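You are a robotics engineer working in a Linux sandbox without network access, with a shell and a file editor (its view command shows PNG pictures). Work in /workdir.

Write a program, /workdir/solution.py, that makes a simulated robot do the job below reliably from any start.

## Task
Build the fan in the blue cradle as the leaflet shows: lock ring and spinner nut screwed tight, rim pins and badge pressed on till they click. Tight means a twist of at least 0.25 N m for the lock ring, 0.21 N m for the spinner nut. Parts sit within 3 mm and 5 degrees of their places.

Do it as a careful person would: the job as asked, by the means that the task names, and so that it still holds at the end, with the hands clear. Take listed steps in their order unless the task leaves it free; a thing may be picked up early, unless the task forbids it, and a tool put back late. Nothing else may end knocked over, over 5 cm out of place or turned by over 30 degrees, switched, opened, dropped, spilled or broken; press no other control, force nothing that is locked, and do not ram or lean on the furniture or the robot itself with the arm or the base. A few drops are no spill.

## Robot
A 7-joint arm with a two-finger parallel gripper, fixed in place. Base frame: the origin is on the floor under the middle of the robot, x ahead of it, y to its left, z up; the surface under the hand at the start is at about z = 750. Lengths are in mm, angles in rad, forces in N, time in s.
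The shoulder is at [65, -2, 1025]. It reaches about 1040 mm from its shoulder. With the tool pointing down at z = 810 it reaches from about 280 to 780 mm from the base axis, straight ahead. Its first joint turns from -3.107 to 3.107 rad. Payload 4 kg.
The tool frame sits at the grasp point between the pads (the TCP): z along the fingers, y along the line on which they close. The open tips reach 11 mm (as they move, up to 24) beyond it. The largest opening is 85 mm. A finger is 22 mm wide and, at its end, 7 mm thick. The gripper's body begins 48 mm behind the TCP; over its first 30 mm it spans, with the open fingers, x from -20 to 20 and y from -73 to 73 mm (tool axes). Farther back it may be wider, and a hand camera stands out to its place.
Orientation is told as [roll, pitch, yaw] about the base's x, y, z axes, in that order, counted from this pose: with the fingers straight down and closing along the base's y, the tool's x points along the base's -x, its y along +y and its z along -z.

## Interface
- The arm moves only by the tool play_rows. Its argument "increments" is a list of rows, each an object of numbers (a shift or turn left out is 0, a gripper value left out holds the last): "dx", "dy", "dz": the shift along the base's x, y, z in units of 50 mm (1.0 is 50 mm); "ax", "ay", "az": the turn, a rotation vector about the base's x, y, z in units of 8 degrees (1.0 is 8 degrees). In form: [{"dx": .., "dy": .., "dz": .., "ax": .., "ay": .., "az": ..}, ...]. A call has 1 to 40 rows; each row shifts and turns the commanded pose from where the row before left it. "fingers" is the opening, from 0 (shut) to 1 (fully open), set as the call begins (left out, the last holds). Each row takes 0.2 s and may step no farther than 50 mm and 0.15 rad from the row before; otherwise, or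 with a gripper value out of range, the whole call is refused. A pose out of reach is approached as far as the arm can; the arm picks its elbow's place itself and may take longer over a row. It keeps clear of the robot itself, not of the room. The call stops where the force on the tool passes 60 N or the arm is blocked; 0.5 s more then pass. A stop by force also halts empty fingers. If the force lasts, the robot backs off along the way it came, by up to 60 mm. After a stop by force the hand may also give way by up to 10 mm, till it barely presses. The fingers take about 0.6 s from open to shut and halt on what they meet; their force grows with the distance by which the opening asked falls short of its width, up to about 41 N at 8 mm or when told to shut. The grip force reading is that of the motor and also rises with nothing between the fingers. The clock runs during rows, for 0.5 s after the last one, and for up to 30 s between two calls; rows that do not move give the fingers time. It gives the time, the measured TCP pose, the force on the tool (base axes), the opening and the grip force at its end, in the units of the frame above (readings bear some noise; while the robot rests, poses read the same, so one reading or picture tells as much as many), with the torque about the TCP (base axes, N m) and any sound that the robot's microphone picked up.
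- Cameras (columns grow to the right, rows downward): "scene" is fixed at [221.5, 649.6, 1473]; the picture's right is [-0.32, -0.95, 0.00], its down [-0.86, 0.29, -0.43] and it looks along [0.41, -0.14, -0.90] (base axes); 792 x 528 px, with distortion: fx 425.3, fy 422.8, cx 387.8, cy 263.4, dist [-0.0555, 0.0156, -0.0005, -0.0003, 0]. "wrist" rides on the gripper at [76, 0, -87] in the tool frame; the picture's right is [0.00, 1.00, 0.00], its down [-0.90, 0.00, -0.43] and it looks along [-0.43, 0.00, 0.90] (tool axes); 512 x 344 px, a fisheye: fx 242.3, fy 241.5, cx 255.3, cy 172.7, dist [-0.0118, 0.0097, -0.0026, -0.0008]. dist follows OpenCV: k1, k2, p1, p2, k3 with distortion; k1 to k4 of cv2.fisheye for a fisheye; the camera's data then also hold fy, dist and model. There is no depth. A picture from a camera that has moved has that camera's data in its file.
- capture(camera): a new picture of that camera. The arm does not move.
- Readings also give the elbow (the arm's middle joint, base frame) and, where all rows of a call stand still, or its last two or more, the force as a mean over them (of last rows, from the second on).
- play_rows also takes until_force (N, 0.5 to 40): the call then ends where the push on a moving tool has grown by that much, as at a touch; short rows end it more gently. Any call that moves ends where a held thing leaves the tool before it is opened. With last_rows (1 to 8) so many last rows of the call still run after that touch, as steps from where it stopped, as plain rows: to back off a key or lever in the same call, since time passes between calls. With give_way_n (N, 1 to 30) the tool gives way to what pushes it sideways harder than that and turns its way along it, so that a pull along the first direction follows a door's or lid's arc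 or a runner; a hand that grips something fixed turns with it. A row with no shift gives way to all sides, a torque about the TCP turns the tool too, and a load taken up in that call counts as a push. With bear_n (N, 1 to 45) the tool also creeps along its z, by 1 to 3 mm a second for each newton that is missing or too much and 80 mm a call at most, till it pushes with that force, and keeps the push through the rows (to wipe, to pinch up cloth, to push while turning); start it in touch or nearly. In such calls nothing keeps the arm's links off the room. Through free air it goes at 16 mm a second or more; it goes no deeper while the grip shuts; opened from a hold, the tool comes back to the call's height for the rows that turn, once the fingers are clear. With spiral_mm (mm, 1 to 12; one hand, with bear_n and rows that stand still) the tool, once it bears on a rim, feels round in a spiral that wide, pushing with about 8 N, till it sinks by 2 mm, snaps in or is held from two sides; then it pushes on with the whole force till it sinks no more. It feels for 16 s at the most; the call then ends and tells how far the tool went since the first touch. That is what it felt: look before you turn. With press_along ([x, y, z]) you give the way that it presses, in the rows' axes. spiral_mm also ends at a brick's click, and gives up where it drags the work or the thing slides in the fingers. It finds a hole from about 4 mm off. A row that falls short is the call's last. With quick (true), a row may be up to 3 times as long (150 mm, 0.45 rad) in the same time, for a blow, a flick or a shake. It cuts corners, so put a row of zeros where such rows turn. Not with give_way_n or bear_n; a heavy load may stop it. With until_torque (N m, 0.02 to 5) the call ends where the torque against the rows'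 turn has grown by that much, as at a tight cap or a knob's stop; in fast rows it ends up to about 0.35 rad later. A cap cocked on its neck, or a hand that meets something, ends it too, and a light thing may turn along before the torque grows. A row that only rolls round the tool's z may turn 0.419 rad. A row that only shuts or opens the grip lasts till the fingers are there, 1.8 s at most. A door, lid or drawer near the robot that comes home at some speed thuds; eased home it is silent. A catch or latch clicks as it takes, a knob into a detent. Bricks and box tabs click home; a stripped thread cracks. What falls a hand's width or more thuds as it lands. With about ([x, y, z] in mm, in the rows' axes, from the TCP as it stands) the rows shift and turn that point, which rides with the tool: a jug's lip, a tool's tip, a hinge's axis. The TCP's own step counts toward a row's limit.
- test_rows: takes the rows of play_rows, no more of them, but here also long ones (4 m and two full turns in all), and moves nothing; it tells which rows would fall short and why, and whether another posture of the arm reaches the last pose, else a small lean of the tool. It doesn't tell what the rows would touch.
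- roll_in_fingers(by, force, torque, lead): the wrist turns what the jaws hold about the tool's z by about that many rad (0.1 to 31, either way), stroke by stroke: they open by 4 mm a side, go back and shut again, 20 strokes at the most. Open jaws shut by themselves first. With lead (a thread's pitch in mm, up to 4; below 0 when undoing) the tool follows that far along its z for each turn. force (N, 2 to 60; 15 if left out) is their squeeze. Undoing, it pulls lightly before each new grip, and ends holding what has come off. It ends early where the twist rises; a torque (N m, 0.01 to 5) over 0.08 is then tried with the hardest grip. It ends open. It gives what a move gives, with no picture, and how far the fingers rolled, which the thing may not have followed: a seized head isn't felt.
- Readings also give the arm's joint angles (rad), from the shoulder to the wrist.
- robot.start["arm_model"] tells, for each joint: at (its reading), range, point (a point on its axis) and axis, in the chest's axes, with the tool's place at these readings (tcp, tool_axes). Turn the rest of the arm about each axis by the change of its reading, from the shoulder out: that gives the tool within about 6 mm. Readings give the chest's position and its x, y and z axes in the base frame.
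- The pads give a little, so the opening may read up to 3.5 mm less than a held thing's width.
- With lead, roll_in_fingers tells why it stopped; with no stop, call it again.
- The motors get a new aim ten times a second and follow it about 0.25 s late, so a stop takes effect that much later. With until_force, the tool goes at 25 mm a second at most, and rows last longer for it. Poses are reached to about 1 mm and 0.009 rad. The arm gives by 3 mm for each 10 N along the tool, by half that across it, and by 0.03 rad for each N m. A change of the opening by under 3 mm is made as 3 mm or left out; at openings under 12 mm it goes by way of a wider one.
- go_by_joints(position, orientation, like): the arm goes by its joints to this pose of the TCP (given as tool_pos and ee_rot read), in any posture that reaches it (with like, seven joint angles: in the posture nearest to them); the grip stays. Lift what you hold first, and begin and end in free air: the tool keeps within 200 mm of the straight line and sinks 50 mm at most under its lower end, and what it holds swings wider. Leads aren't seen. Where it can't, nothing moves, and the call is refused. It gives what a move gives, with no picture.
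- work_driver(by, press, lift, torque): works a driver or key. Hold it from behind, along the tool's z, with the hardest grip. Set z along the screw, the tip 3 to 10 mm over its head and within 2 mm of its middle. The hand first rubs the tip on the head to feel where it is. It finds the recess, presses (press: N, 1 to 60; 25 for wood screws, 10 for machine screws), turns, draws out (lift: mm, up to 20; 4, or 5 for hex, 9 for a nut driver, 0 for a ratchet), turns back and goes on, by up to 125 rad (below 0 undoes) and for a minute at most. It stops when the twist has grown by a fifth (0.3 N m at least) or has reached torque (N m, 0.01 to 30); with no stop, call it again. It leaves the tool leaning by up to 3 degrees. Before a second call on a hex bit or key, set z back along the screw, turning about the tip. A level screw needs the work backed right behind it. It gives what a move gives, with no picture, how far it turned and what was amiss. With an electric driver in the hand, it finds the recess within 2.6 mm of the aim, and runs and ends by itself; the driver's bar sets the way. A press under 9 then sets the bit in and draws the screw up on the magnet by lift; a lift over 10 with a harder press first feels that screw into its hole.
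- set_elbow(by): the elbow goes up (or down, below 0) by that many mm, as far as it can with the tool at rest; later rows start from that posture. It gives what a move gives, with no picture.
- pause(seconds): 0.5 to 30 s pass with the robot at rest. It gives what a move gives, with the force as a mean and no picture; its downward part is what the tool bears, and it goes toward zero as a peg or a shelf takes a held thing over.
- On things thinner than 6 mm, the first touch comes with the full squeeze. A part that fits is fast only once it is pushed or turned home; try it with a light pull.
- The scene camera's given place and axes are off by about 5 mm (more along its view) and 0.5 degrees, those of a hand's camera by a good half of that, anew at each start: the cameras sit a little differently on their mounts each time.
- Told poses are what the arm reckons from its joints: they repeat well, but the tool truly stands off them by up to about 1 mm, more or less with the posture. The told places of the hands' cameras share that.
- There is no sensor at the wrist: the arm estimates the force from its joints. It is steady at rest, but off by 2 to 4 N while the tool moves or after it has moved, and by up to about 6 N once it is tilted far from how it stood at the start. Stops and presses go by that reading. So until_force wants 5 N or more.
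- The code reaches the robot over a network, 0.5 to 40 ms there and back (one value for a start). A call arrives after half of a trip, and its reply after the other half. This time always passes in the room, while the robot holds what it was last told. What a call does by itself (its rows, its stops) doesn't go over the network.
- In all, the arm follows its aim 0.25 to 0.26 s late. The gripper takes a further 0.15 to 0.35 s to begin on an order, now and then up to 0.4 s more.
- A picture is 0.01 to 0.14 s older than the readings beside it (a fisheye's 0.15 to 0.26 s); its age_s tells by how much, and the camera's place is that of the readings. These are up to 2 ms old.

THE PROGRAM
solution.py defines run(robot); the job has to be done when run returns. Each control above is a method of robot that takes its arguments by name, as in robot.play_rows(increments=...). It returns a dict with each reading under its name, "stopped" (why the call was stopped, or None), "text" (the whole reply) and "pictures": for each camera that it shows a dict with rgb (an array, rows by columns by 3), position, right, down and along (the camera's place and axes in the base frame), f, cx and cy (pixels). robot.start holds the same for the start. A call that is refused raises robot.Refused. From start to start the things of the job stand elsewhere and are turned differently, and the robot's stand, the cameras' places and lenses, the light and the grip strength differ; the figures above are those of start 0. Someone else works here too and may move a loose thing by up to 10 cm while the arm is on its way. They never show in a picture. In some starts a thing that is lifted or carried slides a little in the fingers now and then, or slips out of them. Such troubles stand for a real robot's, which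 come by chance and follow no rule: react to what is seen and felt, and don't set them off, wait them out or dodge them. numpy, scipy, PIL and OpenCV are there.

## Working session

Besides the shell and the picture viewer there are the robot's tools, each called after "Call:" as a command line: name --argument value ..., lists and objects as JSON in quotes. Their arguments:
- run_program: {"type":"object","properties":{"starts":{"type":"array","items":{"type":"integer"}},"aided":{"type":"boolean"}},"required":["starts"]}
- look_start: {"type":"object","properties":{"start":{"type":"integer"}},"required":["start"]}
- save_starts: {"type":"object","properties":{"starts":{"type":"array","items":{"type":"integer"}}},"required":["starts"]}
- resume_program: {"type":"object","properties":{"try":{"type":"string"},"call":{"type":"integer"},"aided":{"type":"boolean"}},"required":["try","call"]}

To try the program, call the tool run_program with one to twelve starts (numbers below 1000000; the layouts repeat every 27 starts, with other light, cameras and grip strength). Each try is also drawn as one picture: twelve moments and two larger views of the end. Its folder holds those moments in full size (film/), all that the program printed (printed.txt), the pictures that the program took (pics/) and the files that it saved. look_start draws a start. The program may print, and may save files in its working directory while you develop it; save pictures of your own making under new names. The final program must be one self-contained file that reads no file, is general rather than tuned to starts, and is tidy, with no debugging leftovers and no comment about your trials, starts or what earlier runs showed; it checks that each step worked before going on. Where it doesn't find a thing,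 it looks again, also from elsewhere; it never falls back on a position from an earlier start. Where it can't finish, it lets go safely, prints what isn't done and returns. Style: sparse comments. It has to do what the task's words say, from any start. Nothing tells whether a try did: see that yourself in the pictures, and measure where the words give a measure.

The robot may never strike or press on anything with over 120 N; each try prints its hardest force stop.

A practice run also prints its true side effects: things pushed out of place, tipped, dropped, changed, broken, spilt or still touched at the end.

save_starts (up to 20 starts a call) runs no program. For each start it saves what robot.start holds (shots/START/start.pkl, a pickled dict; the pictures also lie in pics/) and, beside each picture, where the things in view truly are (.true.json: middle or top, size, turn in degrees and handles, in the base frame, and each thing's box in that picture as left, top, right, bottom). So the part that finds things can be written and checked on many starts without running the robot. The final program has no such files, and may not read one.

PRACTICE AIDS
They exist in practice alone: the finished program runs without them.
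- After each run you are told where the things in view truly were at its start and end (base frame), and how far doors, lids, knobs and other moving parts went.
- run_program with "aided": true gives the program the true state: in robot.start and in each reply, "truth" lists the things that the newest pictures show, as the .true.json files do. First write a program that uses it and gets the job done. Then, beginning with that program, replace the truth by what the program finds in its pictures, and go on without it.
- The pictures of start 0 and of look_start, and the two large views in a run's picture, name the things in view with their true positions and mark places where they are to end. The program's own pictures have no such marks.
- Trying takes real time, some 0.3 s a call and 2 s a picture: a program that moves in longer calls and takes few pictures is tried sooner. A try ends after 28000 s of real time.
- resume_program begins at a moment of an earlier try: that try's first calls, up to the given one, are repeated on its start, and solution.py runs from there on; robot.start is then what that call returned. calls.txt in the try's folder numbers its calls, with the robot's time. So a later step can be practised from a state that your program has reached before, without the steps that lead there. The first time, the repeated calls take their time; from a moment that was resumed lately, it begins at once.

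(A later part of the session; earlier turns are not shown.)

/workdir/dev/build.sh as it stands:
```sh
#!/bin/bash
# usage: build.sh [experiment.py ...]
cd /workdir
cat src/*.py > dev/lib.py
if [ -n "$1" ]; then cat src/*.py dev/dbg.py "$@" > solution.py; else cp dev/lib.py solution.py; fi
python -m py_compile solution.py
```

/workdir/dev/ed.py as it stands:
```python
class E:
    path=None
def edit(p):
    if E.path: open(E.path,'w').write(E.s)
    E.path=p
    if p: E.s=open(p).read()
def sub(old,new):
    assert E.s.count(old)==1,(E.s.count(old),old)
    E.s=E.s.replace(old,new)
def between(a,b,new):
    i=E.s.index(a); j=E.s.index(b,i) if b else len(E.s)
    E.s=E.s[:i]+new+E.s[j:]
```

```bash
cd /workdir && cat src/g_job.py
```

```text
# ---------------------------------------------------------------- the job

SHAFT_TOP = 126.0
LEVELS = {MOTOR: 0, REAR_GUARD: 60, RING: 64, COLLAR: 80, IMPELLER: 90, NUT: 112, FRONT_GUARD: 100, BADGE: 158.2}
ENTRIES = {REAR_GUARD: 79, RING: 79, FRONT_GUARD: 104, BADGE: 164}
THREAD_LENGTH, THREAD_PITCH = 7.0, 1.25
RIM_SWAY, ARM_GIVE, YIELD = 5.8, 0.1, 0.2
# Heights over the seat and the pushes allowed there; a part that needs more is not in its hole.
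GRIPPED_PUSH = (-2.5, 2.5, 6, 6.5), (30, 14, 13, 9.5)
FINGER_PUSHES = {PIN: ((3, 4), (36, 16)), BADGE: ((3, 4), (50, 16))}
SLIDE = (0.3, 0.3, 3, 0.005, 0.005, 0.005)
SAGS = {REAR_GUARD: (2, 1, 2, 0.05, 0.05, 0.03), FRONT_GUARD: (1, 1, 1, 0.03, 0.03, 0.05)}
TORQUES = {RING: 0.5, NUT: 0.42}
PROBES = [np.zeros(3), *(r * heading(a * DEG) for r, step in ((1.2, 90), (2.2, 45)) for a in range(0, 360, step))]
TWISTS = [(PROBES[0], a * DEG) for a in (2.5, -2.5, 5, -5)]


class Job(Handler):
    """The steps of the leaflet."""

    def __init__(self, robot):
        super().__init__(robot)
        self.foot, self.lugs, self.tight_lugs = None, [0, 2, 4, 1, 3, 5], set()
        self.mishaps = Trouble, robot.Refused, ValueError, cv2.error

    def one(self, kind):
        if not self.all(kind):
            self.find_missing()
        if not self.all(kind):
            raise Trouble(f"the {kind.name} was not found")
        return self.all(kind)[0]

    def lower(self, p, R, entry, slop=2.5, force=6.0):
        """Feels the held thing down to a pose, from where it begins to engage; tells whether it got there."""
        arm, tries = self.arm, [(probe, 0) for probe in PROBES]
        if self.held.kind is MOTOR:
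            tries[1:1] = TWISTS
        for probe, twist in tries:
            arm.move(*tool_for(self.hold, p + probe + (entry + 2.5) * UP, spin(twist) @ R))
            arm.feel(-(entry + 2.5 + slop) * UP, force, 1.2)
            if not self.holding():
                raise Trouble(f"the {self.held.kind.name} left the fingers")
            high = self.held_pose()[0][2] - p[2]
            if high < slop:
                return True
            arm.shift(max(entry + 3 - high, 1) * UP, step=8, free=False)
        return False

    def outward(self, p):
        """From the fan's axis toward p, 1 long at the lugs."""
        return vec((p - self.foot)[:2], 0) / LUG_CIRCLE

    def press(self, tip, p, limits, idle):
        """Pushes the tool's point `tip` down to p till something clicks; tells whether it did.

        To keep the push straight, the hand swings along as the fan tips in its cradle, makes up for the
        arm's outward give under load and yields to what side force is left.
        """
        arm, R, tipped = self.arm, self.arm.aim_R, 0.0
        aim, inward = arm.aim_p + R @ tip, unit(vec((arm.shoulder - p)[:2], 0))
        for _ in range(60):
            high, (*aside, push) = (arm.p + arm.R @ tip - p)[2], arm.force - idle
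            if arm.clicked() or push > np.interp(high, *limits) or high < -14:
                break
            tipped = max(tipped, ramp(high, 6.5, 0.5) * (push > 2), ramp(push, 9, 13))
            aim = aim + vec(YIELD * (push > 9) * vec(aside), -1.0 if push > 19 else -1.6)
            sway = self.outward(p) * RIM_SWAY * tipped
            tilted = turn(np.cross(UP, sway) / 95) @ R
            if not arm.play([(aim + sway + ARM_GIVE * push * inward - tilted @ tip, tilted)], free=False):
                break
        return arm.clicked()

    def press_home(self, kind, top, side):
        """Presses a part that stands in its place with the shut fingertips; `top` is where its top is to end."""
        arm, tip, top = self.arm, tip_reach(0) * UP, top + 4 * self.outward(top)
        R = max((attitude(side + a) for a in (0, np.pi)), key=lambda R: min(arm.ease(top - R @ tip, R), 0.2))
        arm.grip(0)
        self.travel(top + 20 * UP - R @ tip, R)
        arm.move(top + 8 * UP - R @ tip, step=6)
        clicked = self.press(tip, top, FINGER_PUSHES[kind], arm.force)
        arm.move(top + 3 * UP - R @ tip, R, step=5, free=False)
        arm.shift(25 * UP, step=14)
        return clicked

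    def inspect(self, thing, pieces=None, slack=(2, 2, 3, 0.02, 0.02, 0.06)):
        """Measures a part of the fan from two sides; gives the quality of the fit."""
        arm, kind, views = self.arm, thing.kind, []
        arm.grip(85)
        outward = bearing(self.foot - arm.shoulder)
        sides = sorted((outward - 0.8, outward + 0.8), key=lambda side: -heading(side) @ arm.R[:, 0])
        height, lean = (235, 18 * DEG) if kind.radius > 100 else (max(thing.p[2] - BENCH, 120) + 50, 0)
        for side in sides:
            self.travel(vec(self.foot[:2], BENCH + height) - 60 * np.sin(lean) * heading(side), attitude(side, lean))
            views.append(self.look())
        slack = vec(slack[:5], slack[5] * (len(kind.turns) > 1))
        fits = [fit(views, pieces or kind.pieces, thing.p, spin(a) @ thing.R, slack)
                for a in (wrap(kind.turns, SIXTH) if kind in SAGS else (0,))]
        thing.p, thing.R, quality = max(fits, key=lambda found: found[2])
        return quality

    def sits(self, thing):
        """Whether a part is seen in its place on the fan."""
        thing.loose = False
        quality = self.inspect(thing)
        off = thing.p - self.foot - LEVELS[thing.kind] * UP
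        if quality < 0.2 or norm(off[:2]) > 4 or not -4 < off[2] < 2.5 or thing.tilt > 4 * DEG:
            return False
        if thing.kind is not REAR_GUARD:
            self.foot = vec((self.foot + 0.6 * off)[:2], self.foot[2])
        return True

    def placed(self, thing):
        """Whether a part is in its place already, as it may be after a fall or a step that broke off."""
        guess = Thing(thing.kind, self.foot + LEVELS[thing.kind] * UP, spin(thing.yaw))
        if norm(thing.p - guess.p) > 15 or not self.sits(guess):
            return False
        thing.p, thing.R, thing.loose = guess.p, guess.R, False
        return True

    def confirm(self, thing):
        if not self.sits(thing) and not self.sits(thing):
            raise Trouble(f"the {thing.kind.name} does not sit in its place")

    def racked(self):
        return [pin for pin in self.all(PIN) if not pin.loose and pin.p[2] < BENCH + 30]

    def stand_pin(self, p, R):
        """Puts the held pin into a hole of the rack, right down, since a pin that is let fall may jump out."""
        pin, rack = self.held, self.rack
        self.travel(*tool_for(self.hold, p + 27 * UP, R))
        seen, _, quality = fit([self.look()], RACK.pieces, rack.p, rack.R, (1, 1, 1, 0, 0, 0), (3, 2, 2))
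        if not self.lower(p + (seen - rack.p) * (quality > 0.3), R, 11, 3, 5):
            raise Trouble("the pin did not go into the rack")
        self.release()
        pin.p, pin.R, pin.loose = p, rack.R, False
        if not self.locate(pin):
            self.seek(pin)
            raise Trouble("the pin did not stay in the rack")

    def rack_pin(self, pin):
        """Stands a lying pin in the rack, where it can be taken from above."""
        holes = [hole for hole in (self.rack.p + self.rack.R @ h for h in RACK_HOLES)
                 if all(norm(other.p - hole) > 5 for other in self.racked())]
        goals = [(hole, spin(a)) for hole in holes for a in SIDES]
        p, R = self.fetch(pin, standing_grip, goals, ignore=[self.rack])
        if not self.check_hold((0.4, 0.2, 0.4, 0.02, 0.02, 0.02)):
            raise Trouble("the pin sits badly in the fingers")
        self.stand_pin(p, R)

    def rack_pins(self):
        """Racks all the pins that can be reached for now."""
        for _ in range(3):
            for pin in sorted((pin for pin in self.all(PIN) if pin.loose), key=lambda pin: norm(pin.p - self.arm.p)):
                self.attempt(self.rack_pin, pin)

    def clear_way(self):
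        """Moves parts aside that could not be taken once the guard overhangs them."""
        fan = [Thing(FAN, self.cradle.p, self.cradle.R)]
        for thing in self.things:
            if thing.loose and thing.kind.radius < 100 and norm(thing.p - self.cradle.p) < 260:
                good_grips = standing_grip if thing.kind is PIN else grips
                if all(self.comfort(g.p, g.R, g.opening, [thing], fan) < 1.5 for g in good_grips(thing)):
                    self.move(thing, good_grips, fan)

    def fit_motor(self):
        motor, self.foot = self.one(MOTOR), self.cradle.p + 10 * UP
        if self.placed(motor):
            return
        p, R = self.fetch(motor, grips, [(self.foot, self.cradle.R @ spin(a * DEG)) for a in (90, -90)])
        self.travel(*tool_for(self.hold, p + 44 * UP, R))
        self.check_hold((*SLIDE[:5], 0.08), 2.0)
        if not self.lower(p, R, 27, 9, 8):
            raise Trouble("the motor did not go into the cradle")
        self.release(75)
        self.confirm(motor)

    def put_on(self, kind, turns, rest=0.0):
        """Lowers a part over the shaft, to `rest` above its final place."""
        thing, arm = self.one(kind), self.arm
        place = self.foot + (LEVELS[kind] + rest) * UP
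        clear = max(SHAFT_TOP, ENTRIES.get(kind, 0), 135 * (kind is FRONT_GUARD)) + 16 - LEVELS[kind] - rest
        p, R = self.fetch(thing, grips, [(place, spin(a)) for a in turns], ignore=self.fixed(), rise=clear * UP)
        self.travel(*tool_for(self.hold, p + clear * UP, R))
        if kind not in SAGS:
            self.check_hold(SLIDE, 2.0)
        elif not self.check_hold(SAGS[kind]):
            raise Trouble(f"the {kind.name} sits badly in the fingers")
        entry = ENTRIES.get(kind, SHAFT_TOP) - LEVELS[kind] - rest
        arm.move(*tool_for(self.hold, p + clear * UP, R), step=8)
        arm.move(*tool_for(self.hold, p + (entry + 4) * UP, R), step=8, until_force=8)
        if not self.lower(p, R, entry):
            raise Trouble(f"the {kind.name} did not go on")
        return thing

    def slide_on(self, kind, turns=SIDES[::2], rest=0.0):
        if not self.placed(self.one(kind)):
            thing = self.put_on(kind, turns, rest)
            self.release(40 if kind in (FRONT_GUARD, BADGE) else 70)
            self.confirm(thing)

    def roll(self, thing, by, **options):
        """Screws the part between the fingers on or off; tells why that stopped early, if it did."""
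        arm, lead = self.arm, np.sign(by) * THREAD_PITCH
        reply = arm.note(self.robot.roll_in_fingers(by=by, force=20, lead=lead, **options))
        arm.resync()
        arm.opening = arm.width
        thing.p = thing.p - UP * abs(reply["fingers rolled"]) / (2 * np.pi) * lead
        return reply["stopped"]

    def screw_on(self, kind):
        thing, arm, seat = self.one(kind), self.arm, self.foot + LEVELS[kind] * UP
        if thing.loose or not self.locate(thing):
            self.put_on(kind, SIDES[::2], THREAD_LENGTH)
            thing.p, thing.R = self.held_pose()
            self.held, thing.loose = None, False
        else:
            p, R = tool_for(self.hold, thing.p, thing.R)
            arm.grip(self.grasp.opening)
            self.travel(p + 70 * UP, R)
            arm.feel(p - arm.aim_p, 7, 3)
        for _ in range(5):
            stopped = self.roll(thing, 31.0, torque=TORQUES[kind])
            if stopped:
                break
            # The strokes swing the elbow aside, so each round starts from the same stance.
            stance = arm.polar(*tool_for(self.hold, thing.p, thing.R))
            arm.play(arm.arc(arm.polar(arm.p, arm.R, arm.reply["joint angles"][6]), stance))
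            arm.raise_elbow()
        tight = "torque asked for" in str(stopped)
        if tight and thing.p[2] > seat[2] + 3:
            # A stop before the seat means that it is cocked.
            self.roll(thing, -12.0)
            tight = False
        arm.grip(self.grasp.opening)
        arm.shift((70 if kind is RING else 40) * UP, step=14)
        if not (self.sits(thing) or self.sits(thing)) or not tight:
            raise Trouble(f"the {kind.name} did not get tight")

    def fit_rear_guard(self):
        self.slide_on(REAR_GUARD, self.one(MOTOR).yaw + np.arange(6) * SIXTH)

    def fit_front_guard(self):
        rear = self.one(REAR_GUARD)
        if self.one(FRONT_GUARD).loose:
            self.inspect(rear, REAR_GUARD.pieces[2:], (1, 1, 1, 0.01, 0.01, 0.06))
        self.slide_on(FRONT_GUARD, rear.yaw + np.arange(6) * SIXTH)

    def next_pin(self):
        """The racked pin that is easiest to take."""
        if not self.racked():
            self.find_missing()
            self.rack_pins()
        if not self.racked():
            raise Trouble("no pin is at hand")
        return max(self.racked(), key=lambda pin: [worth for worth, _ in self.ranked(pin, racked_grips(pin))])

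    def find_hole(self, lug, hole):
        """Measures a lug's hole from where the hand stands, since the fan has play in its cradle."""
        guard, view = self.one(FRONT_GUARD), self.look()
        fits = [fit([view], FRONT_GUARD.pieces[3 + lug::6], guard.p, spin(a * DEG) @ guard.R, (2, 2, 0.4, 0, 0, 0))
                for a in (0, 1.3, -1.3, 2.6, -2.6)]
        p, R, quality = max(fits, key=lambda found: found[2])
        return p + R @ LUG_HOLES[lug] if quality > 0.45 else hole

    def insert_pin(self, lug, hole):
        """Brings a pin into a lug and pushes as hard as the fingers can hold it."""
        arm, guard, pin = self.arm, self.one(FRONT_GUARD), self.next_pin()
        _, R = self.fetch(pin, racked_grips, [(hole, spin(guard.yaw + a)) for a in SIDES])
        self.travel(*tool_for(self.hold, hole + 28 * UP, R))
        for spot in self.find_hole(lug, hole) + np.array(PROBES[:5]):
            arm.move(*tool_for(self.hold, spot + 13 * UP, R), step=8)
            idle = arm.force
            # Circling lets the stem find the tab's hole and draw it over the lug's.
            circle = [spot + max(5.5, 11 - i) * UP + 0.9 * heading(i * SIXTH) * (3 < i < 16) for i in range(17)]
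            arm.play([tool_for(self.hold, p, R) for p in circle], free=False)
            clicked = self.press(self.hold[0], spot, GRIPPED_PUSH, idle)
            entered = self.held_pose()[0][2] < spot[2] - 1.5
            stays = clicked or entered and lug in self.tight_lugs
            arm.move(*tool_for(self.hold, spot + (-1.5 if clicked else 3 if stays else 14) * UP, R), step=5, free=False)
            if stays:
                self.release()
                pin.p, pin.R = spot + 5 * UP * (not clicked), R
                return pin
            if entered:
                self.tight_lugs.add(lug)
                break
        self.stand_pin(pin.p, pin.R)
        self.inspect(guard, slack=(1, 1, 0.3, 0.003, 0.003, 0.06))
        raise Trouble("a pin did not go into its hole")

    def fit_pin(self):
        arm, guard, lug = self.arm, self.one(FRONT_GUARD), self.lugs.pop(0)
        self.lugs.append(lug)
        hole, arm.sounds = guard.p + guard.R @ LUG_HOLES[lug], ""
        pin = self.insert_pin(lug, hole)
        if not arm.clicked() and not self.press_home(PIN, vec(pin.p[:2], hole[2] + 11), guard.yaw + lug * SIXTH):
            self.seek(pin)
            raise Trouble("a pin did not click")
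        pin.p[2] = hole[2]
        self.lugs.remove(lug)

    def fit_badge(self):
        self.arm.sounds = ""
        self.slide_on(BADGE, rest=1.0)
        top = self.foot + (LEVELS[BADGE] + BADGE.height) * UP
        if not self.arm.clicked() and not self.press_home(BADGE, top, bearing(self.arm.R[:, 0])):
            raise Trouble("the badge did not click")

    def recover(self):
        """Frees the hand, lays down what it holds and looks for what it has lost."""
        arm, thing = self.arm, self.held
        arm.rest()
        arm.resync()
        if thing and not self.holding():
            self.release(0)
        for _ in range(8):
            if self.clearance(arm.p, arm.R) < 10:
                arm.feel(20 * UP, 12, 4)
        with contextlib.suppress(*self.mishaps):
            if self.held:
                self.lay_down()
        if self.held:
            arm.feel((BENCH - arm.p[2]) * UP, 6, 5)
            self.release()
        with contextlib.suppress(*self.mishaps):
            if thing:
                self.seek(thing)

    def attempt(self, step, *details):
        """Runs a step; if it fails, clears up and tells why."""
        try:
            step(*details)
        except self.mishaps as trouble:
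            with contextlib.suppress(*self.mishaps):
                self.recover()
            return str(trouble) or "no reason given"
        return None

    def build(self):
        steps = [("finding the parts", self.survey), ("racking the pins", self.rack_pins), ("motor", self.fit_motor),
                 ("racking the last pins", self.rack_pins), ("clearing the cradle's surroundings", self.clear_way),
                 ("rear guard", self.fit_rear_guard), ("lock ring", self.screw_on, RING),
                 ("shaft collar", self.slide_on, COLLAR), ("impeller", self.slide_on, IMPELLER),
                 ("spinner nut", self.screw_on, NUT), ("front guard", self.fit_front_guard),
                 *((f"rim pin {n + 1}", self.fit_pin) for n in range(6)), ("badge", self.fit_badge)]
        failures = 0
        while steps and failures < 5:
            trouble = self.attempt(*steps[0][1:])
            steps, failures = (steps, failures + 1) if trouble else (steps[1:], 0)
        self.arm.feel(HOVER * UP, 10, 10)
        left = ", ".join(step[0] for step in steps)
        print(f"Stopped: {trouble}. Not done: {left}." if steps else "The fan is built.")


def run(robot):
    Job(robot).build()
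```

```bash
cd /workdir && cat src/f_hands.py
```

```text
# ---------------------------------------------------------------- taking and putting down

STANDING_LEAN = 64 * DEG
STANCES = (0, 0), (4, 0), (-4, 0), (8, 0), (-8, 0), (0, 15), (0, 30), (0, 45), (0, 60), (0, -15)


class Grip:
    """A way to take a thing; `hold` is the thing's pose in the tool's axes once the fingers have shut."""

    def __init__(self, thing, spot, side, lean=0.0, cost=0.0, extra_width=0.0):
        self.width, self.opening = thing.kind.width + extra_width, thing.kind.opening + extra_width
        self.p, self.R = pinch(spot, side, lean, self.width)
        self.hold = (thing.p - self.p) @ self.R, self.R.T @ thing.R
        self.cost, self.widest, self.rise = cost, max(self.width + 3, 12), HOVER * UP


def grips(thing, leans=(0,)):
    """Grips on an upright thing, the hand leaning by so many degrees."""
    kind, spot = thing.kind, thing.p + UP * thing.kind.level
    if kind is REAR_GUARD:
        return [Grip(thing, spot + 102.7 * heading(a), a + s * np.pi / 2)
                for a in thing.yaw + (np.arange(6) + 0.5) * SIXTH for s in (1, -1)]
    if kind is IMPELLER:
        between = [(min(136 + 0.3 * lean, 146), max(0, 7 - lean / 3.4), lean) for lean in leans if 0 <= lean <= 60]
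        between += [(326, 0, lean) if lean else (316, -7, 0) for lean in leans if lean in (0, 36, 48, 60)]
        return [Grip(thing, spot + off * heading(side), side, lean * DEG, lean / 20) for a, off, lean in between
                for side in thing.yaw + (a + np.array([0, 120, 240])) * DEG]
    return [Grip(thing, spot + 8 * int(lean / 65) * heading(side), side, lean * DEG, abs(lean) / 20)
            for side in SIDES for lean in leans]


def racked_grips(pin):
    """Grips on a pin in the rack, off centre so that the fingers will clear the guard."""
    return [Grip(pin, pin.p + UP * PIN.level + off * heading(side), side, lean * DEG, abs(lean) / 20)
            for side in pin.yaw + SIDES for lean in (0, 12, -12) for off in (5, -5) if not pin.loose]


def standing_grip(pin):
    """The grip from behind with which a lying pin can be stood on its stem."""
    if abs(pin.tilt - np.pi / 2) > 8 * DEG:
        return []
    return [Grip(pin, vec((pin.p + 7.6 * pin.R[:, 2])[:2], BENCH + 1.5), pin.yaw, STANDING_LEAN)]


def rough_grips(thing, lying):
    """Grips that are good enough to take a thing elsewhere, where it is to stand or to lie."""
    if thing.tumbled and not (lying and thing.kind in FALLEN):
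        return tumbled_grips(thing)
    found = lying_grips(thing, STANCES) if lying else grips(thing, (0, 12, 24, 36, 48, 60))
    # With a steep lean the hand can also come from the side, to get under the fan.
    for grip in [copy.copy(grip) for grip in found if grip.R[2, 0] > 0.7]:
        grip.rise, grip.cost = 16 * UP - 36 * heading(bearing(grip.R[:, 0])), grip.cost + 0.3
        found.append(grip)
    return found


def tumbled_grips(thing):
    found = grips(Thing(thing.kind, BENCH * UP, np.eye(3)), (-70, -60, -45, -30, -15, 0, 15, 30, 45, 60, 85))
    for grip in found:
        grip.p, grip.R = tool_for(grip.hold, thing.p, thing.R)
        grip.rise, grip.cost = 2 * HOVER * UP, grip.cost / 3 + 3 * abs(grip.R[2, 1])
    return [grip for grip in found if abs(grip.R[2, 1]) < 0.35 and grip.R[2, 2] < -0.4]


def lying_grips(thing, stances):
    """Grips across or along a fallen thing; a stance is an offset along the pads and a lean in degrees."""
    kind, found, on_head, lift = thing.kind, [], thing.tilt > 150 * DEG, thing.lift * UP
    for side in thing.yaw + SIDES:
        skew = wrap(side - thing.yaw, np.pi)
        lengthwise = abs(skew) > 70 * DEG and not on_head
        skew = wrap(skew, np.pi / 2) if lengthwise else skew
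        middle = thing.p if lengthwise and kind is PIN else thing.middle
        for off, lean in stances if on_head or abs(skew) < 46 * DEG else ():
            yaw = side + np.pi * (lean <= 0) if on_head else thing.yaw + skew
            p, R = resting(kind, thing.middle, yaw, thing.tilt)
            spot = vec((middle + off * heading(side))[:2], BENCH + (3.5 if on_head else max(1.5, kind.radius - 7)))
            cost = abs(off) / 30 + abs(lean) / 40 + abs(skew) * (not on_head) + lengthwise
            found.append(Grip(Thing(kind, p + lift, R), spot + lift, side, lean * DEG, cost,
                              (kind.length - kind.width) * lengthwise))
    return found


def cramped_grips(thing):
    """A wide choice of grips for tight corners: the hand may be canted and comes in along its fingers."""
    stances = [(off, lean) for lean in range(-44, 65, 9) for off in ((0, 7, -7) if abs(lean) < 30 else (0, -180 / lean))]
    for cant, lift in [(0, 0), (12, 2.4), (-12, 2.4)] + [(0, 4.5)] * int(thing.tilt > 150 * DEG):
        for grip in lying_grips(thing, stances):
            p, R = grip.p + grip.R @ grip.hold[0], grip.R @ grip.hold[1]
            swing = turn(cant * DEG * heading(bearing(grip.R[:, 0])))
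            grip.p, grip.R = thing.middle + swing @ (grip.p - thing.middle) + lift * UP, swing @ grip.R
            grip.hold = (p - grip.p) @ grip.R, grip.R.T @ R
            grip.opening, grip.rise, grip.cost = grip.opening - 3, -HOVER * grip.R[:, 2], grip.cost / 2 + lift / 6
            yield grip


def blind_grips(pin):
    """Grips on a pin of which only the place is known."""
    found = [Grip(pin, pin.middle - 3 * UP + off * heading(side), side, cost=abs(off) / 10)
             for side in SIDES for off in (0, 6, -6)]
    for grip in found:
        grip.opening, grip.widest = 32, 24
    return found


def clears_bench(grip, kind, tilt):
    """Whether the hand stays off the bench when it sets a thing down at this tilt."""
    p, R = tool_for(grip.hold, *resting(kind, np.zeros(3), 0, tilt))
    return (hand_skin(grip.opening) @ R[2]).min() + p[2] > BENCH - 3


class Handler(Cell):
    """Picks things up and puts them down."""

    def comfort(self, p, R, opening, ignore, extra=(), rise=HOVER * UP):
        """From 0 (impossible) to 2: how easily the hand gets down to a pose and away again."""
        ease = min(self.arm.ease(p, R), self.arm.ease(p + rise, R))
        if ease <= 0:
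            return 0.0
        points = hand_skin(opening) @ R.T + p
        gap = 12.0 if points[:, 2].min() > BENCH - 3 else 0.0
        for share in (0, 0.5, 1):
            gap = self.room(points + share * rise, ignore, gap, extra)
            if gap < 0.8:
                return 0.0
        return min(1.0, 2 * ease) * (1 + np.sqrt(gap / 12) - 0.03 * abs(self.arm.polar(p, R)[5]))

    def ranked(self, thing, options, extra=()):
        """The possible grips with their worth, best first."""
        ignore = [thing] if thing.loose or thing.kind is PIN else self.fixed()
        if thing.tumbled:
            ignore += [other for other in self.things if other.kind in HOLLOW and other.distance(thing.p[None])[0] < 3]
        rated = [(self.comfort(grip.p, grip.R, grip.opening, ignore, extra, grip.rise), grip) for grip in options]
        rated = [(worth - grip.cost - 0.05 * norm(rotvec(grip.R @ self.arm.R.T)), grip)
                 for worth, grip in rated if worth]
        return sorted(rated, key=lambda item: -item[0])

    def plan(self, thing, options, goals, ignore=(), rise=HOVER * UP):
        """The best grip and goal that go together, or None."""
        best, chosen = -np.inf, None
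        for worth, grip in self.ranked(thing, options):
            if worth + 1.65 < best:
                break
            for goal in goals:
                there = self.comfort(*tool_for(grip.hold, *goal), grip.opening, [thing, *ignore], rise=rise)
                if there and worth + there > best:
                    best, chosen = worth + there, (grip, goal)
        return chosen

    def free_spots(self, thing, extra=()):
        """Places on the bench with room for a thing, near and roomy ones first."""
        reach = norm((self.spots - self.arm.shoulder)[:, :2])
        spots = self.spots[(reach > 300) & (reach < 660)]
        others = [other for other in (*self.things, *extra) if other is not thing]
        gaps = np.min([other.distance(spots + h * UP) for other in others for h in (5, 35, 100)], 0) - thing.kind.radius
        costs = norm(spots - thing.p) / 300 - np.minimum(gaps, 45) / 25
        return [spots[i] for i in np.argsort(costs) if gaps[i] > 18][:70]

    def lifting_grips(self, thing, lying):
        """The best grips with which a thing can be lifted, and the tilt at which it is then set down."""
        kind = thing.kind
        tilt = min(thing.tilt, 125 * DEG) if kind is PIN else np.pi / 2 * lying
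        found = [grip for _, grip in self.ranked(thing, rough_grips(thing, lying)) if clears_bench(grip, kind, tilt)]
        if found or not lying or kind not in (PIN, *FALLEN):
            return found[:8], tilt
        # The leaflet's place is known only roughly, and it cannot be where the thing lies.
        for leaflet in self.all(LEAFLET):
            lacking = thing.kind.radius + 5 - leaflet.distance(thing.middle[None])[0]
            leaflet.p = leaflet.p + np.clip(lacking, 0, 15) * leaflet.R[:, 0]
        return [grip for _, grip in self.ranked(thing, cramped_grips(thing))][:8], thing.tilt

    def plan_move(self, thing, good_grips, extra=()):
        """A grip and a free place, if possible one where the thing can then be taken with one of good_grips."""
        kind, lying = thing.kind, good_grips is standing_grip
        options, tilt = self.lifting_grips(thing, lying)
        for now, then in ((1.55, 1.75), (1.1, 1.3), (0.3, 0.5), (1.1, -1)) if options else ():
            for spot in self.free_spots(thing, extra):
                for yaw in thing.yaw + np.array(sorted(wrap(SIDES[::2]), key=abs)):
                    there = Thing(kind, *resting(kind, spot, yaw, np.pi / 2 * lying))
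                    if not any(self.comfort(g.p, g.R, g.opening, [thing], extra) > then for g in good_grips(there)):
                        if len(kind.turns) == 1 and not lying:
                            break
                        continue
                    goal = resting(kind, spot, yaw, tilt)
                    for grip in options:
                        if self.comfort(*tool_for(grip.hold, *goal), grip.opening, [thing]) > now:
                            return grip, goal
        return None

    def holding(self):
        return self.held is not None and self.grasp.width - 4 < self.arm.width < self.grasp.widest

    def grab(self, thing, grip):
        """Goes down from over a grip, shuts the fingers and lifts."""
        arm = self.arm
        arm.move(grip.p + 0.55 * grip.rise, grip.R)
        if arm.feel(grip.p - arm.aim_p, 7, 3):
            if (arm.p - grip.p) @ unit(grip.rise) > 2:
                arm.missed.append((grip.p, grip.R))
                raise Trouble(f"something is in the way at the {thing.kind.name}")
            arm.move(grip.p, grip.R)
        arm.grip(0)
        self.held, self.grasp = thing, grip
        self.hold = grip.hold[0] + (grip.p - arm.p) @ grip.R * [1, 0, 1], grip.hold[1]
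        if self.holding():
            arm.shift(grip.rise, step=14)
        if not self.holding():
            raise Trouble(f"the {thing.kind.name} was not gripped")

    def take(self, thing, planner):
        """Looks at a thing and lifts it with the grip that the planner gives; gives the planner's goal."""
        arm, measured, half_hidden = self.arm, False, False
        for _ in range(6):
            plan = planner()
            if plan is None:
                return None
            grip, goal = plan
            arm.grip(grip.opening)
            if measured and norm(grip.p + grip.rise - arm.p) < 12 and norm(rotvec(grip.R @ arm.R.T)) < 0.3:
                self.grab(thing, grip)
                return goal
            self.travel(grip.p + grip.rise, grip.R)
            measured, place = self.locate(thing) or half_hidden, thing.middle
            if not measured:
                self.seek(thing)
                half_hidden = norm(thing.middle - place) < 2
        raise Trouble(f"the {thing.kind.name} could not be measured")

    def release(self, up=HOVER):
        arm, thing = self.arm, self.held
        thing.p, thing.R = self.held_pose()
        # Easing the squeeze first keeps light parts from springing away.
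        arm.grip(max(arm.width, self.grasp.width) + 1)
        arm.grip(self.grasp.opening)
        self.held = None
        arm.shift(up * UP, step=14)

    def put_down(self, p, R):
        thing = self.held
        self.travel(*tool_for(self.hold, p + 20 * UP, R))
        self.arm.feel(-26 * UP, 5, 1.5)
        self.release()
        lying = thing.kind is PIN or thing.tilt > 1
        thing.p, thing.R = resting(thing.kind, thing.middle, thing.yaw, np.pi / 2 * lying)
        thing.loose = True

    def lay_down(self):
        """Puts what the hand holds back where it lay, or on a free place."""
        thing = self.held
        goals = [resting(thing.kind, spot, yaw) for spot in self.free_spots(thing) for yaw in SIDES[::3]]
        for goal in [(thing.p, thing.R)] * (thing.loose and not thing.tumbled) + goals:
            if self.comfort(*tool_for(self.hold, *goal), self.grasp.opening, [thing]):
                return self.put_down(*goal)
        raise Trouble(f"there is no place for the {thing.kind.name}")

    def rescue(self, pin, views):
        """Lays a pin on the bench that has come to rest on something; tells whether there was one to be had."""
        for rough in itertools.islice(self.perches(views, pin), 3):
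            for place in self.perches(self.close_ups(rough), pin):
                pin.p, pin.R, pin.loose = place - PIN.middle * UP, np.eye(3), False
                for _, grip in self.ranked(pin, blind_grips(pin)):
                    self.arm.grip(grip.opening)
                    self.travel(grip.p + grip.rise, grip.R)
                    self.grab(pin, grip)
                    self.lay_down()
                    return True
        return False

    def seek(self, thing):
        """Finds a thing again: near its last place first, then on the whole bench."""
        place, size, views = vec(thing.p[:2], BENCH), thing.kind.radius, []
        for shift in (None, 0, -70, 70):
            if shift is None:
                chart = Chart(self.close_ups(place, 305 + size), place, 0, (150 + size,) * 2)
            else:
                chart = self.chart(self.overviews(shift))
            views += chart.views
            found = self.search(chart, thing.kind, 1, thing)
            if not found and shift is not None and thing.kind is not PIN:
                found = self.tumbles(views, thing)
            for seen in found:
                thing.p, thing.R, thing.loose = seen.p, seen.R, True
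                return
            if thing.kind is PIN and self.rescue(thing, chart.views):
                return
        self.things.remove(thing)
        raise Trouble(f"the {thing.kind.name} is not to be found")

    def move(self, thing, good_grips, extra=()):
        goal = self.take(thing, lambda: self.plan_move(thing, good_grips, extra))
        if goal:
            self.put_down(*goal)
        return goal is not None

    def fetch(self, thing, good_grips, goals, **options):
        """Takes a thing so that it can go to one of the goals, moving it first if need be."""
        def planner():
            return None if thing.tumbled else self.plan(thing, good_grips(thing), goals, **options)

        for _ in range(4):
            goal = self.take(thing, planner)
            if goal:
                return goal
            if not thing.loose or good_grips is racked_grips:
                break
            if not (self.move(thing, good_grips) or thing.tumbled and self.move(thing, standing_grip)):
                break
        raise Trouble(f"the {thing.kind.name} cannot be reached")

    def check_hold(self, slack, least=0.0):
        """Measures how the held thing sits in the fingers, heeding shifts over `least`; tells whether it was seen."""
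        arm, kind, (p, R) = self.arm, self.held.kind, self.held_pose()
        view, pivot = self.look(), arm.p + (tip_reach(kind.width) - 5) * arm.R[:, 2]
        droops = [turn(a * DEG * unit(np.cross(UP, p - pivot))) for a in ((0, 2, 4, 6) if kind is REAR_GUARD else (0,))]
        q, Q, quality = max((fit([view], kind.pieces, pivot + droop @ (p - pivot), droop @ R, slack, (8, 6, 4, 3, 2, 2),
                                 spin(bearing(arm.R[:, 0])), pivot) for droop in droops), key=lambda found: found[2])
        if quality > 0.45 and norm(kind.skin @ (Q - R).T + q - p).max() > least:
            self.hold = (q - arm.p) @ arm.R, arm.R.T @ Q
        return quality > 0.45
```

```bash
cd /workdir && dev/build.sh && (time OMP_NUM_THREADS=1 timeout 550 python dev/mock.py 2>&1 | cut -c1-160 | tail -40)
```

```text
6 The fan is built.
      m:pin*5 | m:collar | m:impeller | m:badge 23 s
34 The fan is built.
      m:pin*6 | m:ring | m:collar | m:guard m:badge 22 s
8 The fan is built.
      m:pin*6 | m:motor m:ring m:nut | m:collar | m:badge 24 s
9 Stopped: the shaft collar cannot be reached. Not done: shaft collar, impeller, spinner nut, front guard, rim pin 1, rim pin 2, rim pin 3, rim pin 4, rim pin 5
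      m:pin*6 | m:ring | X:collar[ 226. -332.] !slide_on:the shaft collar cannot be reached X:collar[ 226. -332.] !slide_on:the shaft collar cannot be reached X
10 The fan is built.
      m:pin*6 | m:collar | m:ring m:nut | m:badge 25 s
11 The fan is built.
      m:pin*6 | m:collar | m:ring m:impeller | m:badge 24 s
12 The fan is built.
      m:pin*6 | m:collar | m:ring m:impeller | m:badge 20 s
13 The fan is built.
      m:pin*6 |*2 m:impeller | m:badge 21 s
14 The fan is built.
      m:pin*4 | m:collar m:ring | m:nut | 17 s
15 The fan is built.
      m:pin*6 | m:collar m:nut m:badge | m:ring | 22 s
16 The fan is built.
      m:pin*6 |*2 m:collar m:nut | m:badge 20 s
17 The fan is built.
      m:pin*6 | m:impeller m:nut |*2 m:badge 20 s
18 The fan is built.
      m:pin*6 | m:nut | m:ring m:collar | 20 s
19 The fan is built.
      m:pin*6 | m:collar | m:impeller | m:badge 20 s
20 The fan is built.
      m:pin*6 | m:collar | m:ring m:impeller | m:badge 21 s
21 The fan is built.
      m:pin*6 | m:impeller m:ring m:nut | m:collar | m:badge 21 s
22 The fan is built.
      m:pin*6 | m:ring m:nut | m:impeller | m:badge 20 s
23 The fan is built.
      m:pin*5 | m:collar m:ring m:badge | m:impeller | 22 s
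24 The fan is built.
      m:pin*6 | m:collar m:ring | m:impeller | 20 s
25 The fan is built.
      m:pin*6 | m:nut | m:ring m:impeller | 21 s
real	9m10.013s
user	9m5.394s
sys	0m0.130s
```

```bash
cd /workdir && cp -r src src_w11 && PYTHONPATH=dev python - <<'E'
from ed import *
edit('src/f_hands.py')
sub("""    stances = [(off, lean) for lean in range(-44, 65, 9) for off in ((0, 7, -7) if abs(lean) < 30 else (0, -180 / lean))]
""","""    stances = [(off, lean) for lean in range(-44, 65, 9)
               for off in ((0, 7, -7) if abs(lean) < 30 else (0, -180 / lean))]
""")
edit(None)
E
dev/build.sh && awk 'length>120' solution.py | wc -l; wc solution.py; sed -n 1,230p solution.py
```

```text
0
 1761 11192 87012 solution.py
"""Builds the desk fan in the blue cradle, step by step as the leaflet shows."""
import contextlib
import copy
import functools
import itertools

import cv2
import numpy as np
from scipy import ndimage
from scipy.spatial.transform import Rotation

UP = np.array([0.0, 0.0, 1.0])
DOWN_POSE = np.diag([-1.0, 1.0, -1.0])
LENS = np.array([76.0, 0.0, -87.0])
DEG = np.pi / 180
BENCH = 750.0


class Trouble(Exception):
    """A step did not go as planned."""


# ---------------------------------------------------------------- geometry

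def vec(*parts):
    return np.hstack(parts).astype(float)


def norm(v):
    return np.linalg.norm(v, axis=-1)


def unit(v):
    return v / np.maximum(norm(v), 1e-9)[..., None]


def wrap(angle, period=2 * np.pi):
    return (angle + period / 2) % period - period / 2


def heading(angle):
    angle = np.asarray(angle, float)
    return np.stack([np.cos(angle), np.sin(angle), np.zeros_like(angle)], -1)


def bearing(v):
    return np.arctan2(v[1], v[0])


def turn(rotvec):
    return cv2.Rodrigues(np.asarray(rotvec, float))[0]


def rotvec(matrix):
    return Rotation.from_matrix(matrix).as_rotvec()


def spin(angle):
    c, s = np.cos(angle), np.sin(angle)
    return np.array([[c, -s, 0], [s, c, 0], [0, 0, 1.0]])


def attitude(side, lean=0.0):
    """Fingers down with the camera toward `side`; a lean points the fingers that way too."""
    return spin(side + np.pi) @ turn([0, lean, 0]) @ DOWN_POSE


def tip_reach(width):
    """How far the fingertips reach beyond the TCP at this opening."""
    return np.sqrt(57.5 ** 2 - (37 - (85 - width) / 2) ** 2) - 33.4


# ---------------------------------------------------------------- the arm

class Arm:
    """Moves the tool and keeps track of the pose last commanded."""

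    def __init__(self, robot):
        self.robot = robot
        model, chest = robot.start["arm_model"], vec(robot.start["chest position"])
        points = np.array(model["point"])
        self.shoulder = chest + vec(points[0, :2], points[1, 2])
        self.links = [norm(points[3] - points[1]), norm(points[5] - points[3]), norm(model["tcp"] - points[5])]
        self.longest = sum(self.links[:2]) - 8
        self.opening, self.sounds, self.missed = 85.0, "", []
        self.note(robot.start)
        self.resync()

    def note(self, reply):
        self.reply = reply
        self.p = vec(reply["tool_pos"])
        self.R = Rotation.from_euler("xyz", reply["ee_rot"]).as_matrix() @ DOWN_POSE
        self.force = vec(reply.get("mean force", reply["force"]))
        self.width = reply["width"]
        self.sounds += str(reply.get("heard", ""))
        return reply

    def clicked(self):
        """Whether something has clicked home and not come off again since `sounds` was cleared."""
        return max(self.sounds.rfind("snap"), self.sounds.rfind("click")) > self.sounds.rfind("pop")

    def resync(self):
        self.aim_p, self.aim_R, self.samples = self.p.copy(), self.R.copy(), 1

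    @staticmethod
    def rows(p, R, poses):
        rows = []
        for q, Q in poses:
            step = vec((q - p) / 50, rotvec(Q @ R.T) / (8 * DEG))
            rows.append(dict(zip(("dx", "dy", "dz", "ax", "ay", "az"), map(float, step))))
            p, R = q, Q
        return rows

    def play(self, poses, width=None, free=True, **options):
        """Runs through the poses; tells whether the last one was reached without a stop."""
        if width is not None:
            self.opening = float(np.clip(width, 0, 85))
            options["fingers"] = self.opening / 85
        for i in range(0, len(poses), 40):
            part = poses[i:i + 40]
            reply = self.note(self.robot.play_rows(increments=self.rows(self.aim_p, self.aim_R, part), **options))
            if reply["stopped"] or "out of reach" in reply["text"]:
                self.resync()
                return False
            self.aim_p, self.aim_R = part[-1]
        miss = self.p - self.aim_p
        if free and norm(miss) > 4:
            self.resync()
            return False
        if free:
            self.samples += 1
            share = max(1 / self.samples, 0.1)
            self.aim_p = self.aim_p + share * miss
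            self.aim_R = turn(share * rotvec(self.R @ self.aim_R.T)) @ self.aim_R
        return True

    @staticmethod
    def line(p, R, q, Q, step=45.0):
        swing = rotvec(Q @ R.T)
        count = int(max(1, np.ceil(norm(q - p) / step), np.ceil(norm(swing) / 0.14)))
        return [(p + (q - p) * t, turn(swing * t) @ R) for t in np.arange(1, count + 1) / count]

    def move(self, p, R=None, step=45.0, **options):
        R = self.aim_R if R is None else R
        return self.play(self.line(self.aim_p, self.aim_R, vec(p), R, step), **options)

    def shift(self, by, step=45.0, **options):
        return self.move(self.aim_p + by, step=step, **options)

    def feel(self, by, force=6.0, step=2.0):
        """Moves till something is touched; tells whether it was."""
        by = vec(by)
        return not self.shift(by, step=max(step, norm(by) / 39), until_force=force, free=False)

    def grip(self, width):
        # A stop halts the fingers, so the order may have to be repeated.
        for _ in range(3 * (width != self.opening)):
            if self.play([(self.aim_p, self.aim_R)], width=width, free=False):
                break

    def rest(self, seconds=0.5):
        self.note(self.robot.pause(seconds=seconds))

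    def span(self, p, R):
        return norm(p - self.links[2] * R[:, 2] - self.shoulder)

    def posture(self, p, R):
        """The joint angles for a pose with the elbow straight up, and the wrist's distance."""
        upper, fore, hand = self.links
        d = p - hand * R[:, 2] - self.shoulder
        span = norm(d)
        out = unit(vec(d[:2], 0))
        cosine = (upper ** 2 + span ** 2 - fore ** 2) / (2 * upper * span)
        rise = np.arcsin(d[2] / span) + np.arccos(np.clip(cosine, -1, 1))
        along = unit(d - upper * (np.cos(rise) * out + np.sin(rise) * UP))
        hinge = np.cross(UP, out)
        under = np.cross(hinge, along)
        roll = wrap(np.arctan2(R[:, 2] @ hinge, R[:, 2] @ under), np.pi)
        bend = np.arctan2(R[:, 2] @ (np.cos(roll) * under + np.sin(roll) * hinge), R[:, 2] @ along)
        axis = np.cos(roll) * hinge - np.sin(roll) * under
        twist = np.arctan2(axis @ R[:, 0], -axis @ R[:, 1])
        elbow = rise - np.arctan2(along[2], along @ out)
        return vec(bearing(out), np.pi / 2 - rise, 0, elbow, -roll, bend, twist), span

    def ease(self, p, R):
        """How comfortably a pose is reached: below 0 it is not, 1 is plenty."""
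        if any(norm(p - q) < 25 and norm(rotvec(R @ Q.T)) < 0.3 for q, Q in self.missed):
            return -1.0
        q, span = self.posture(p, R)
        unflipped = (q[5] * np.cos(q[4]) - 0.2 * abs(q[5] * np.sin(q[4])) + 0.06) / 0.25
        return min(1.0, (sum(self.links[:2]) - 10 - span) / 40, (span - 238) / 40, (2.1 - abs(q[0])) / 0.2,
                   (1.98 - abs(q[5])) / 0.2, (2.85 - abs(q[6])) / 0.3, unflipped)

    def polar(self, p, R, roll=None):
        """A pose as azimuth, reach, height, two leans and the roll, which is taken nearest to the one given."""
        d = p - self.shoulder
        azimuth = bearing(d)
        local = spin(-azimuth) @ R
        axis = np.cross(-UP, local[:, 2])
        lean = unit(axis) * np.arctan2(norm(axis), -local[2, 2])
        roll = self.posture(p, R)[0][6] if roll is None else roll
        return vec(azimuth, norm(d[:2]), p[2], lean[:2], roll + wrap(bearing((turn(-lean) @ local)[:, 0]) - roll))

    def from_polar(self, c):
        p = vec(self.shoulder[:2], c[2]) + c[1] * heading(c[0])
        return p, spin(c[0]) @ turn(vec(c[3:5], 0)) @ attitude(c[5])

    def arc(self, a, b, step=45.0):
        """Poses from a to b, both as polar() gives them, round the robot's base."""
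        d = b - a
        length = norm(vec(d[0] * max(a[1], b[1]), d[1:3]))
        swing = abs(d[0] + d[5]) + norm(d[3:5]) + abs(d[0]) * max(norm(a[3:5]), norm(b[3:5]))
        count = int(np.ceil(max(length / step, swing / 0.135) - 1e-3))
        return [self.from_polar(a + d * t / count) for t in range(1, count + 1)]

    def raise_elbow(self):
        """Undoes the elbow's drift to the side, unless it is about to stand over the shoulder."""
        q = self.posture(self.p, self.R)[0]
        if abs((self.reply["elbow"] - self.shoulder) @ heading(q[0] + np.pi / 2)) > 45 and abs(q[1]) > 0.15:
            self.note(self.robot.set_elbow(by=200))
            self.resync()


# ---------------------------------------------------------------- shapes

def rings(*profile, count=36):
    """Points on circles round the z axis, given as (radius, height)."""
    circle = heading(np.arange(count) * 2 * np.pi / count)
    return np.vstack([circle * r + UP * z for r, z in profile])
```

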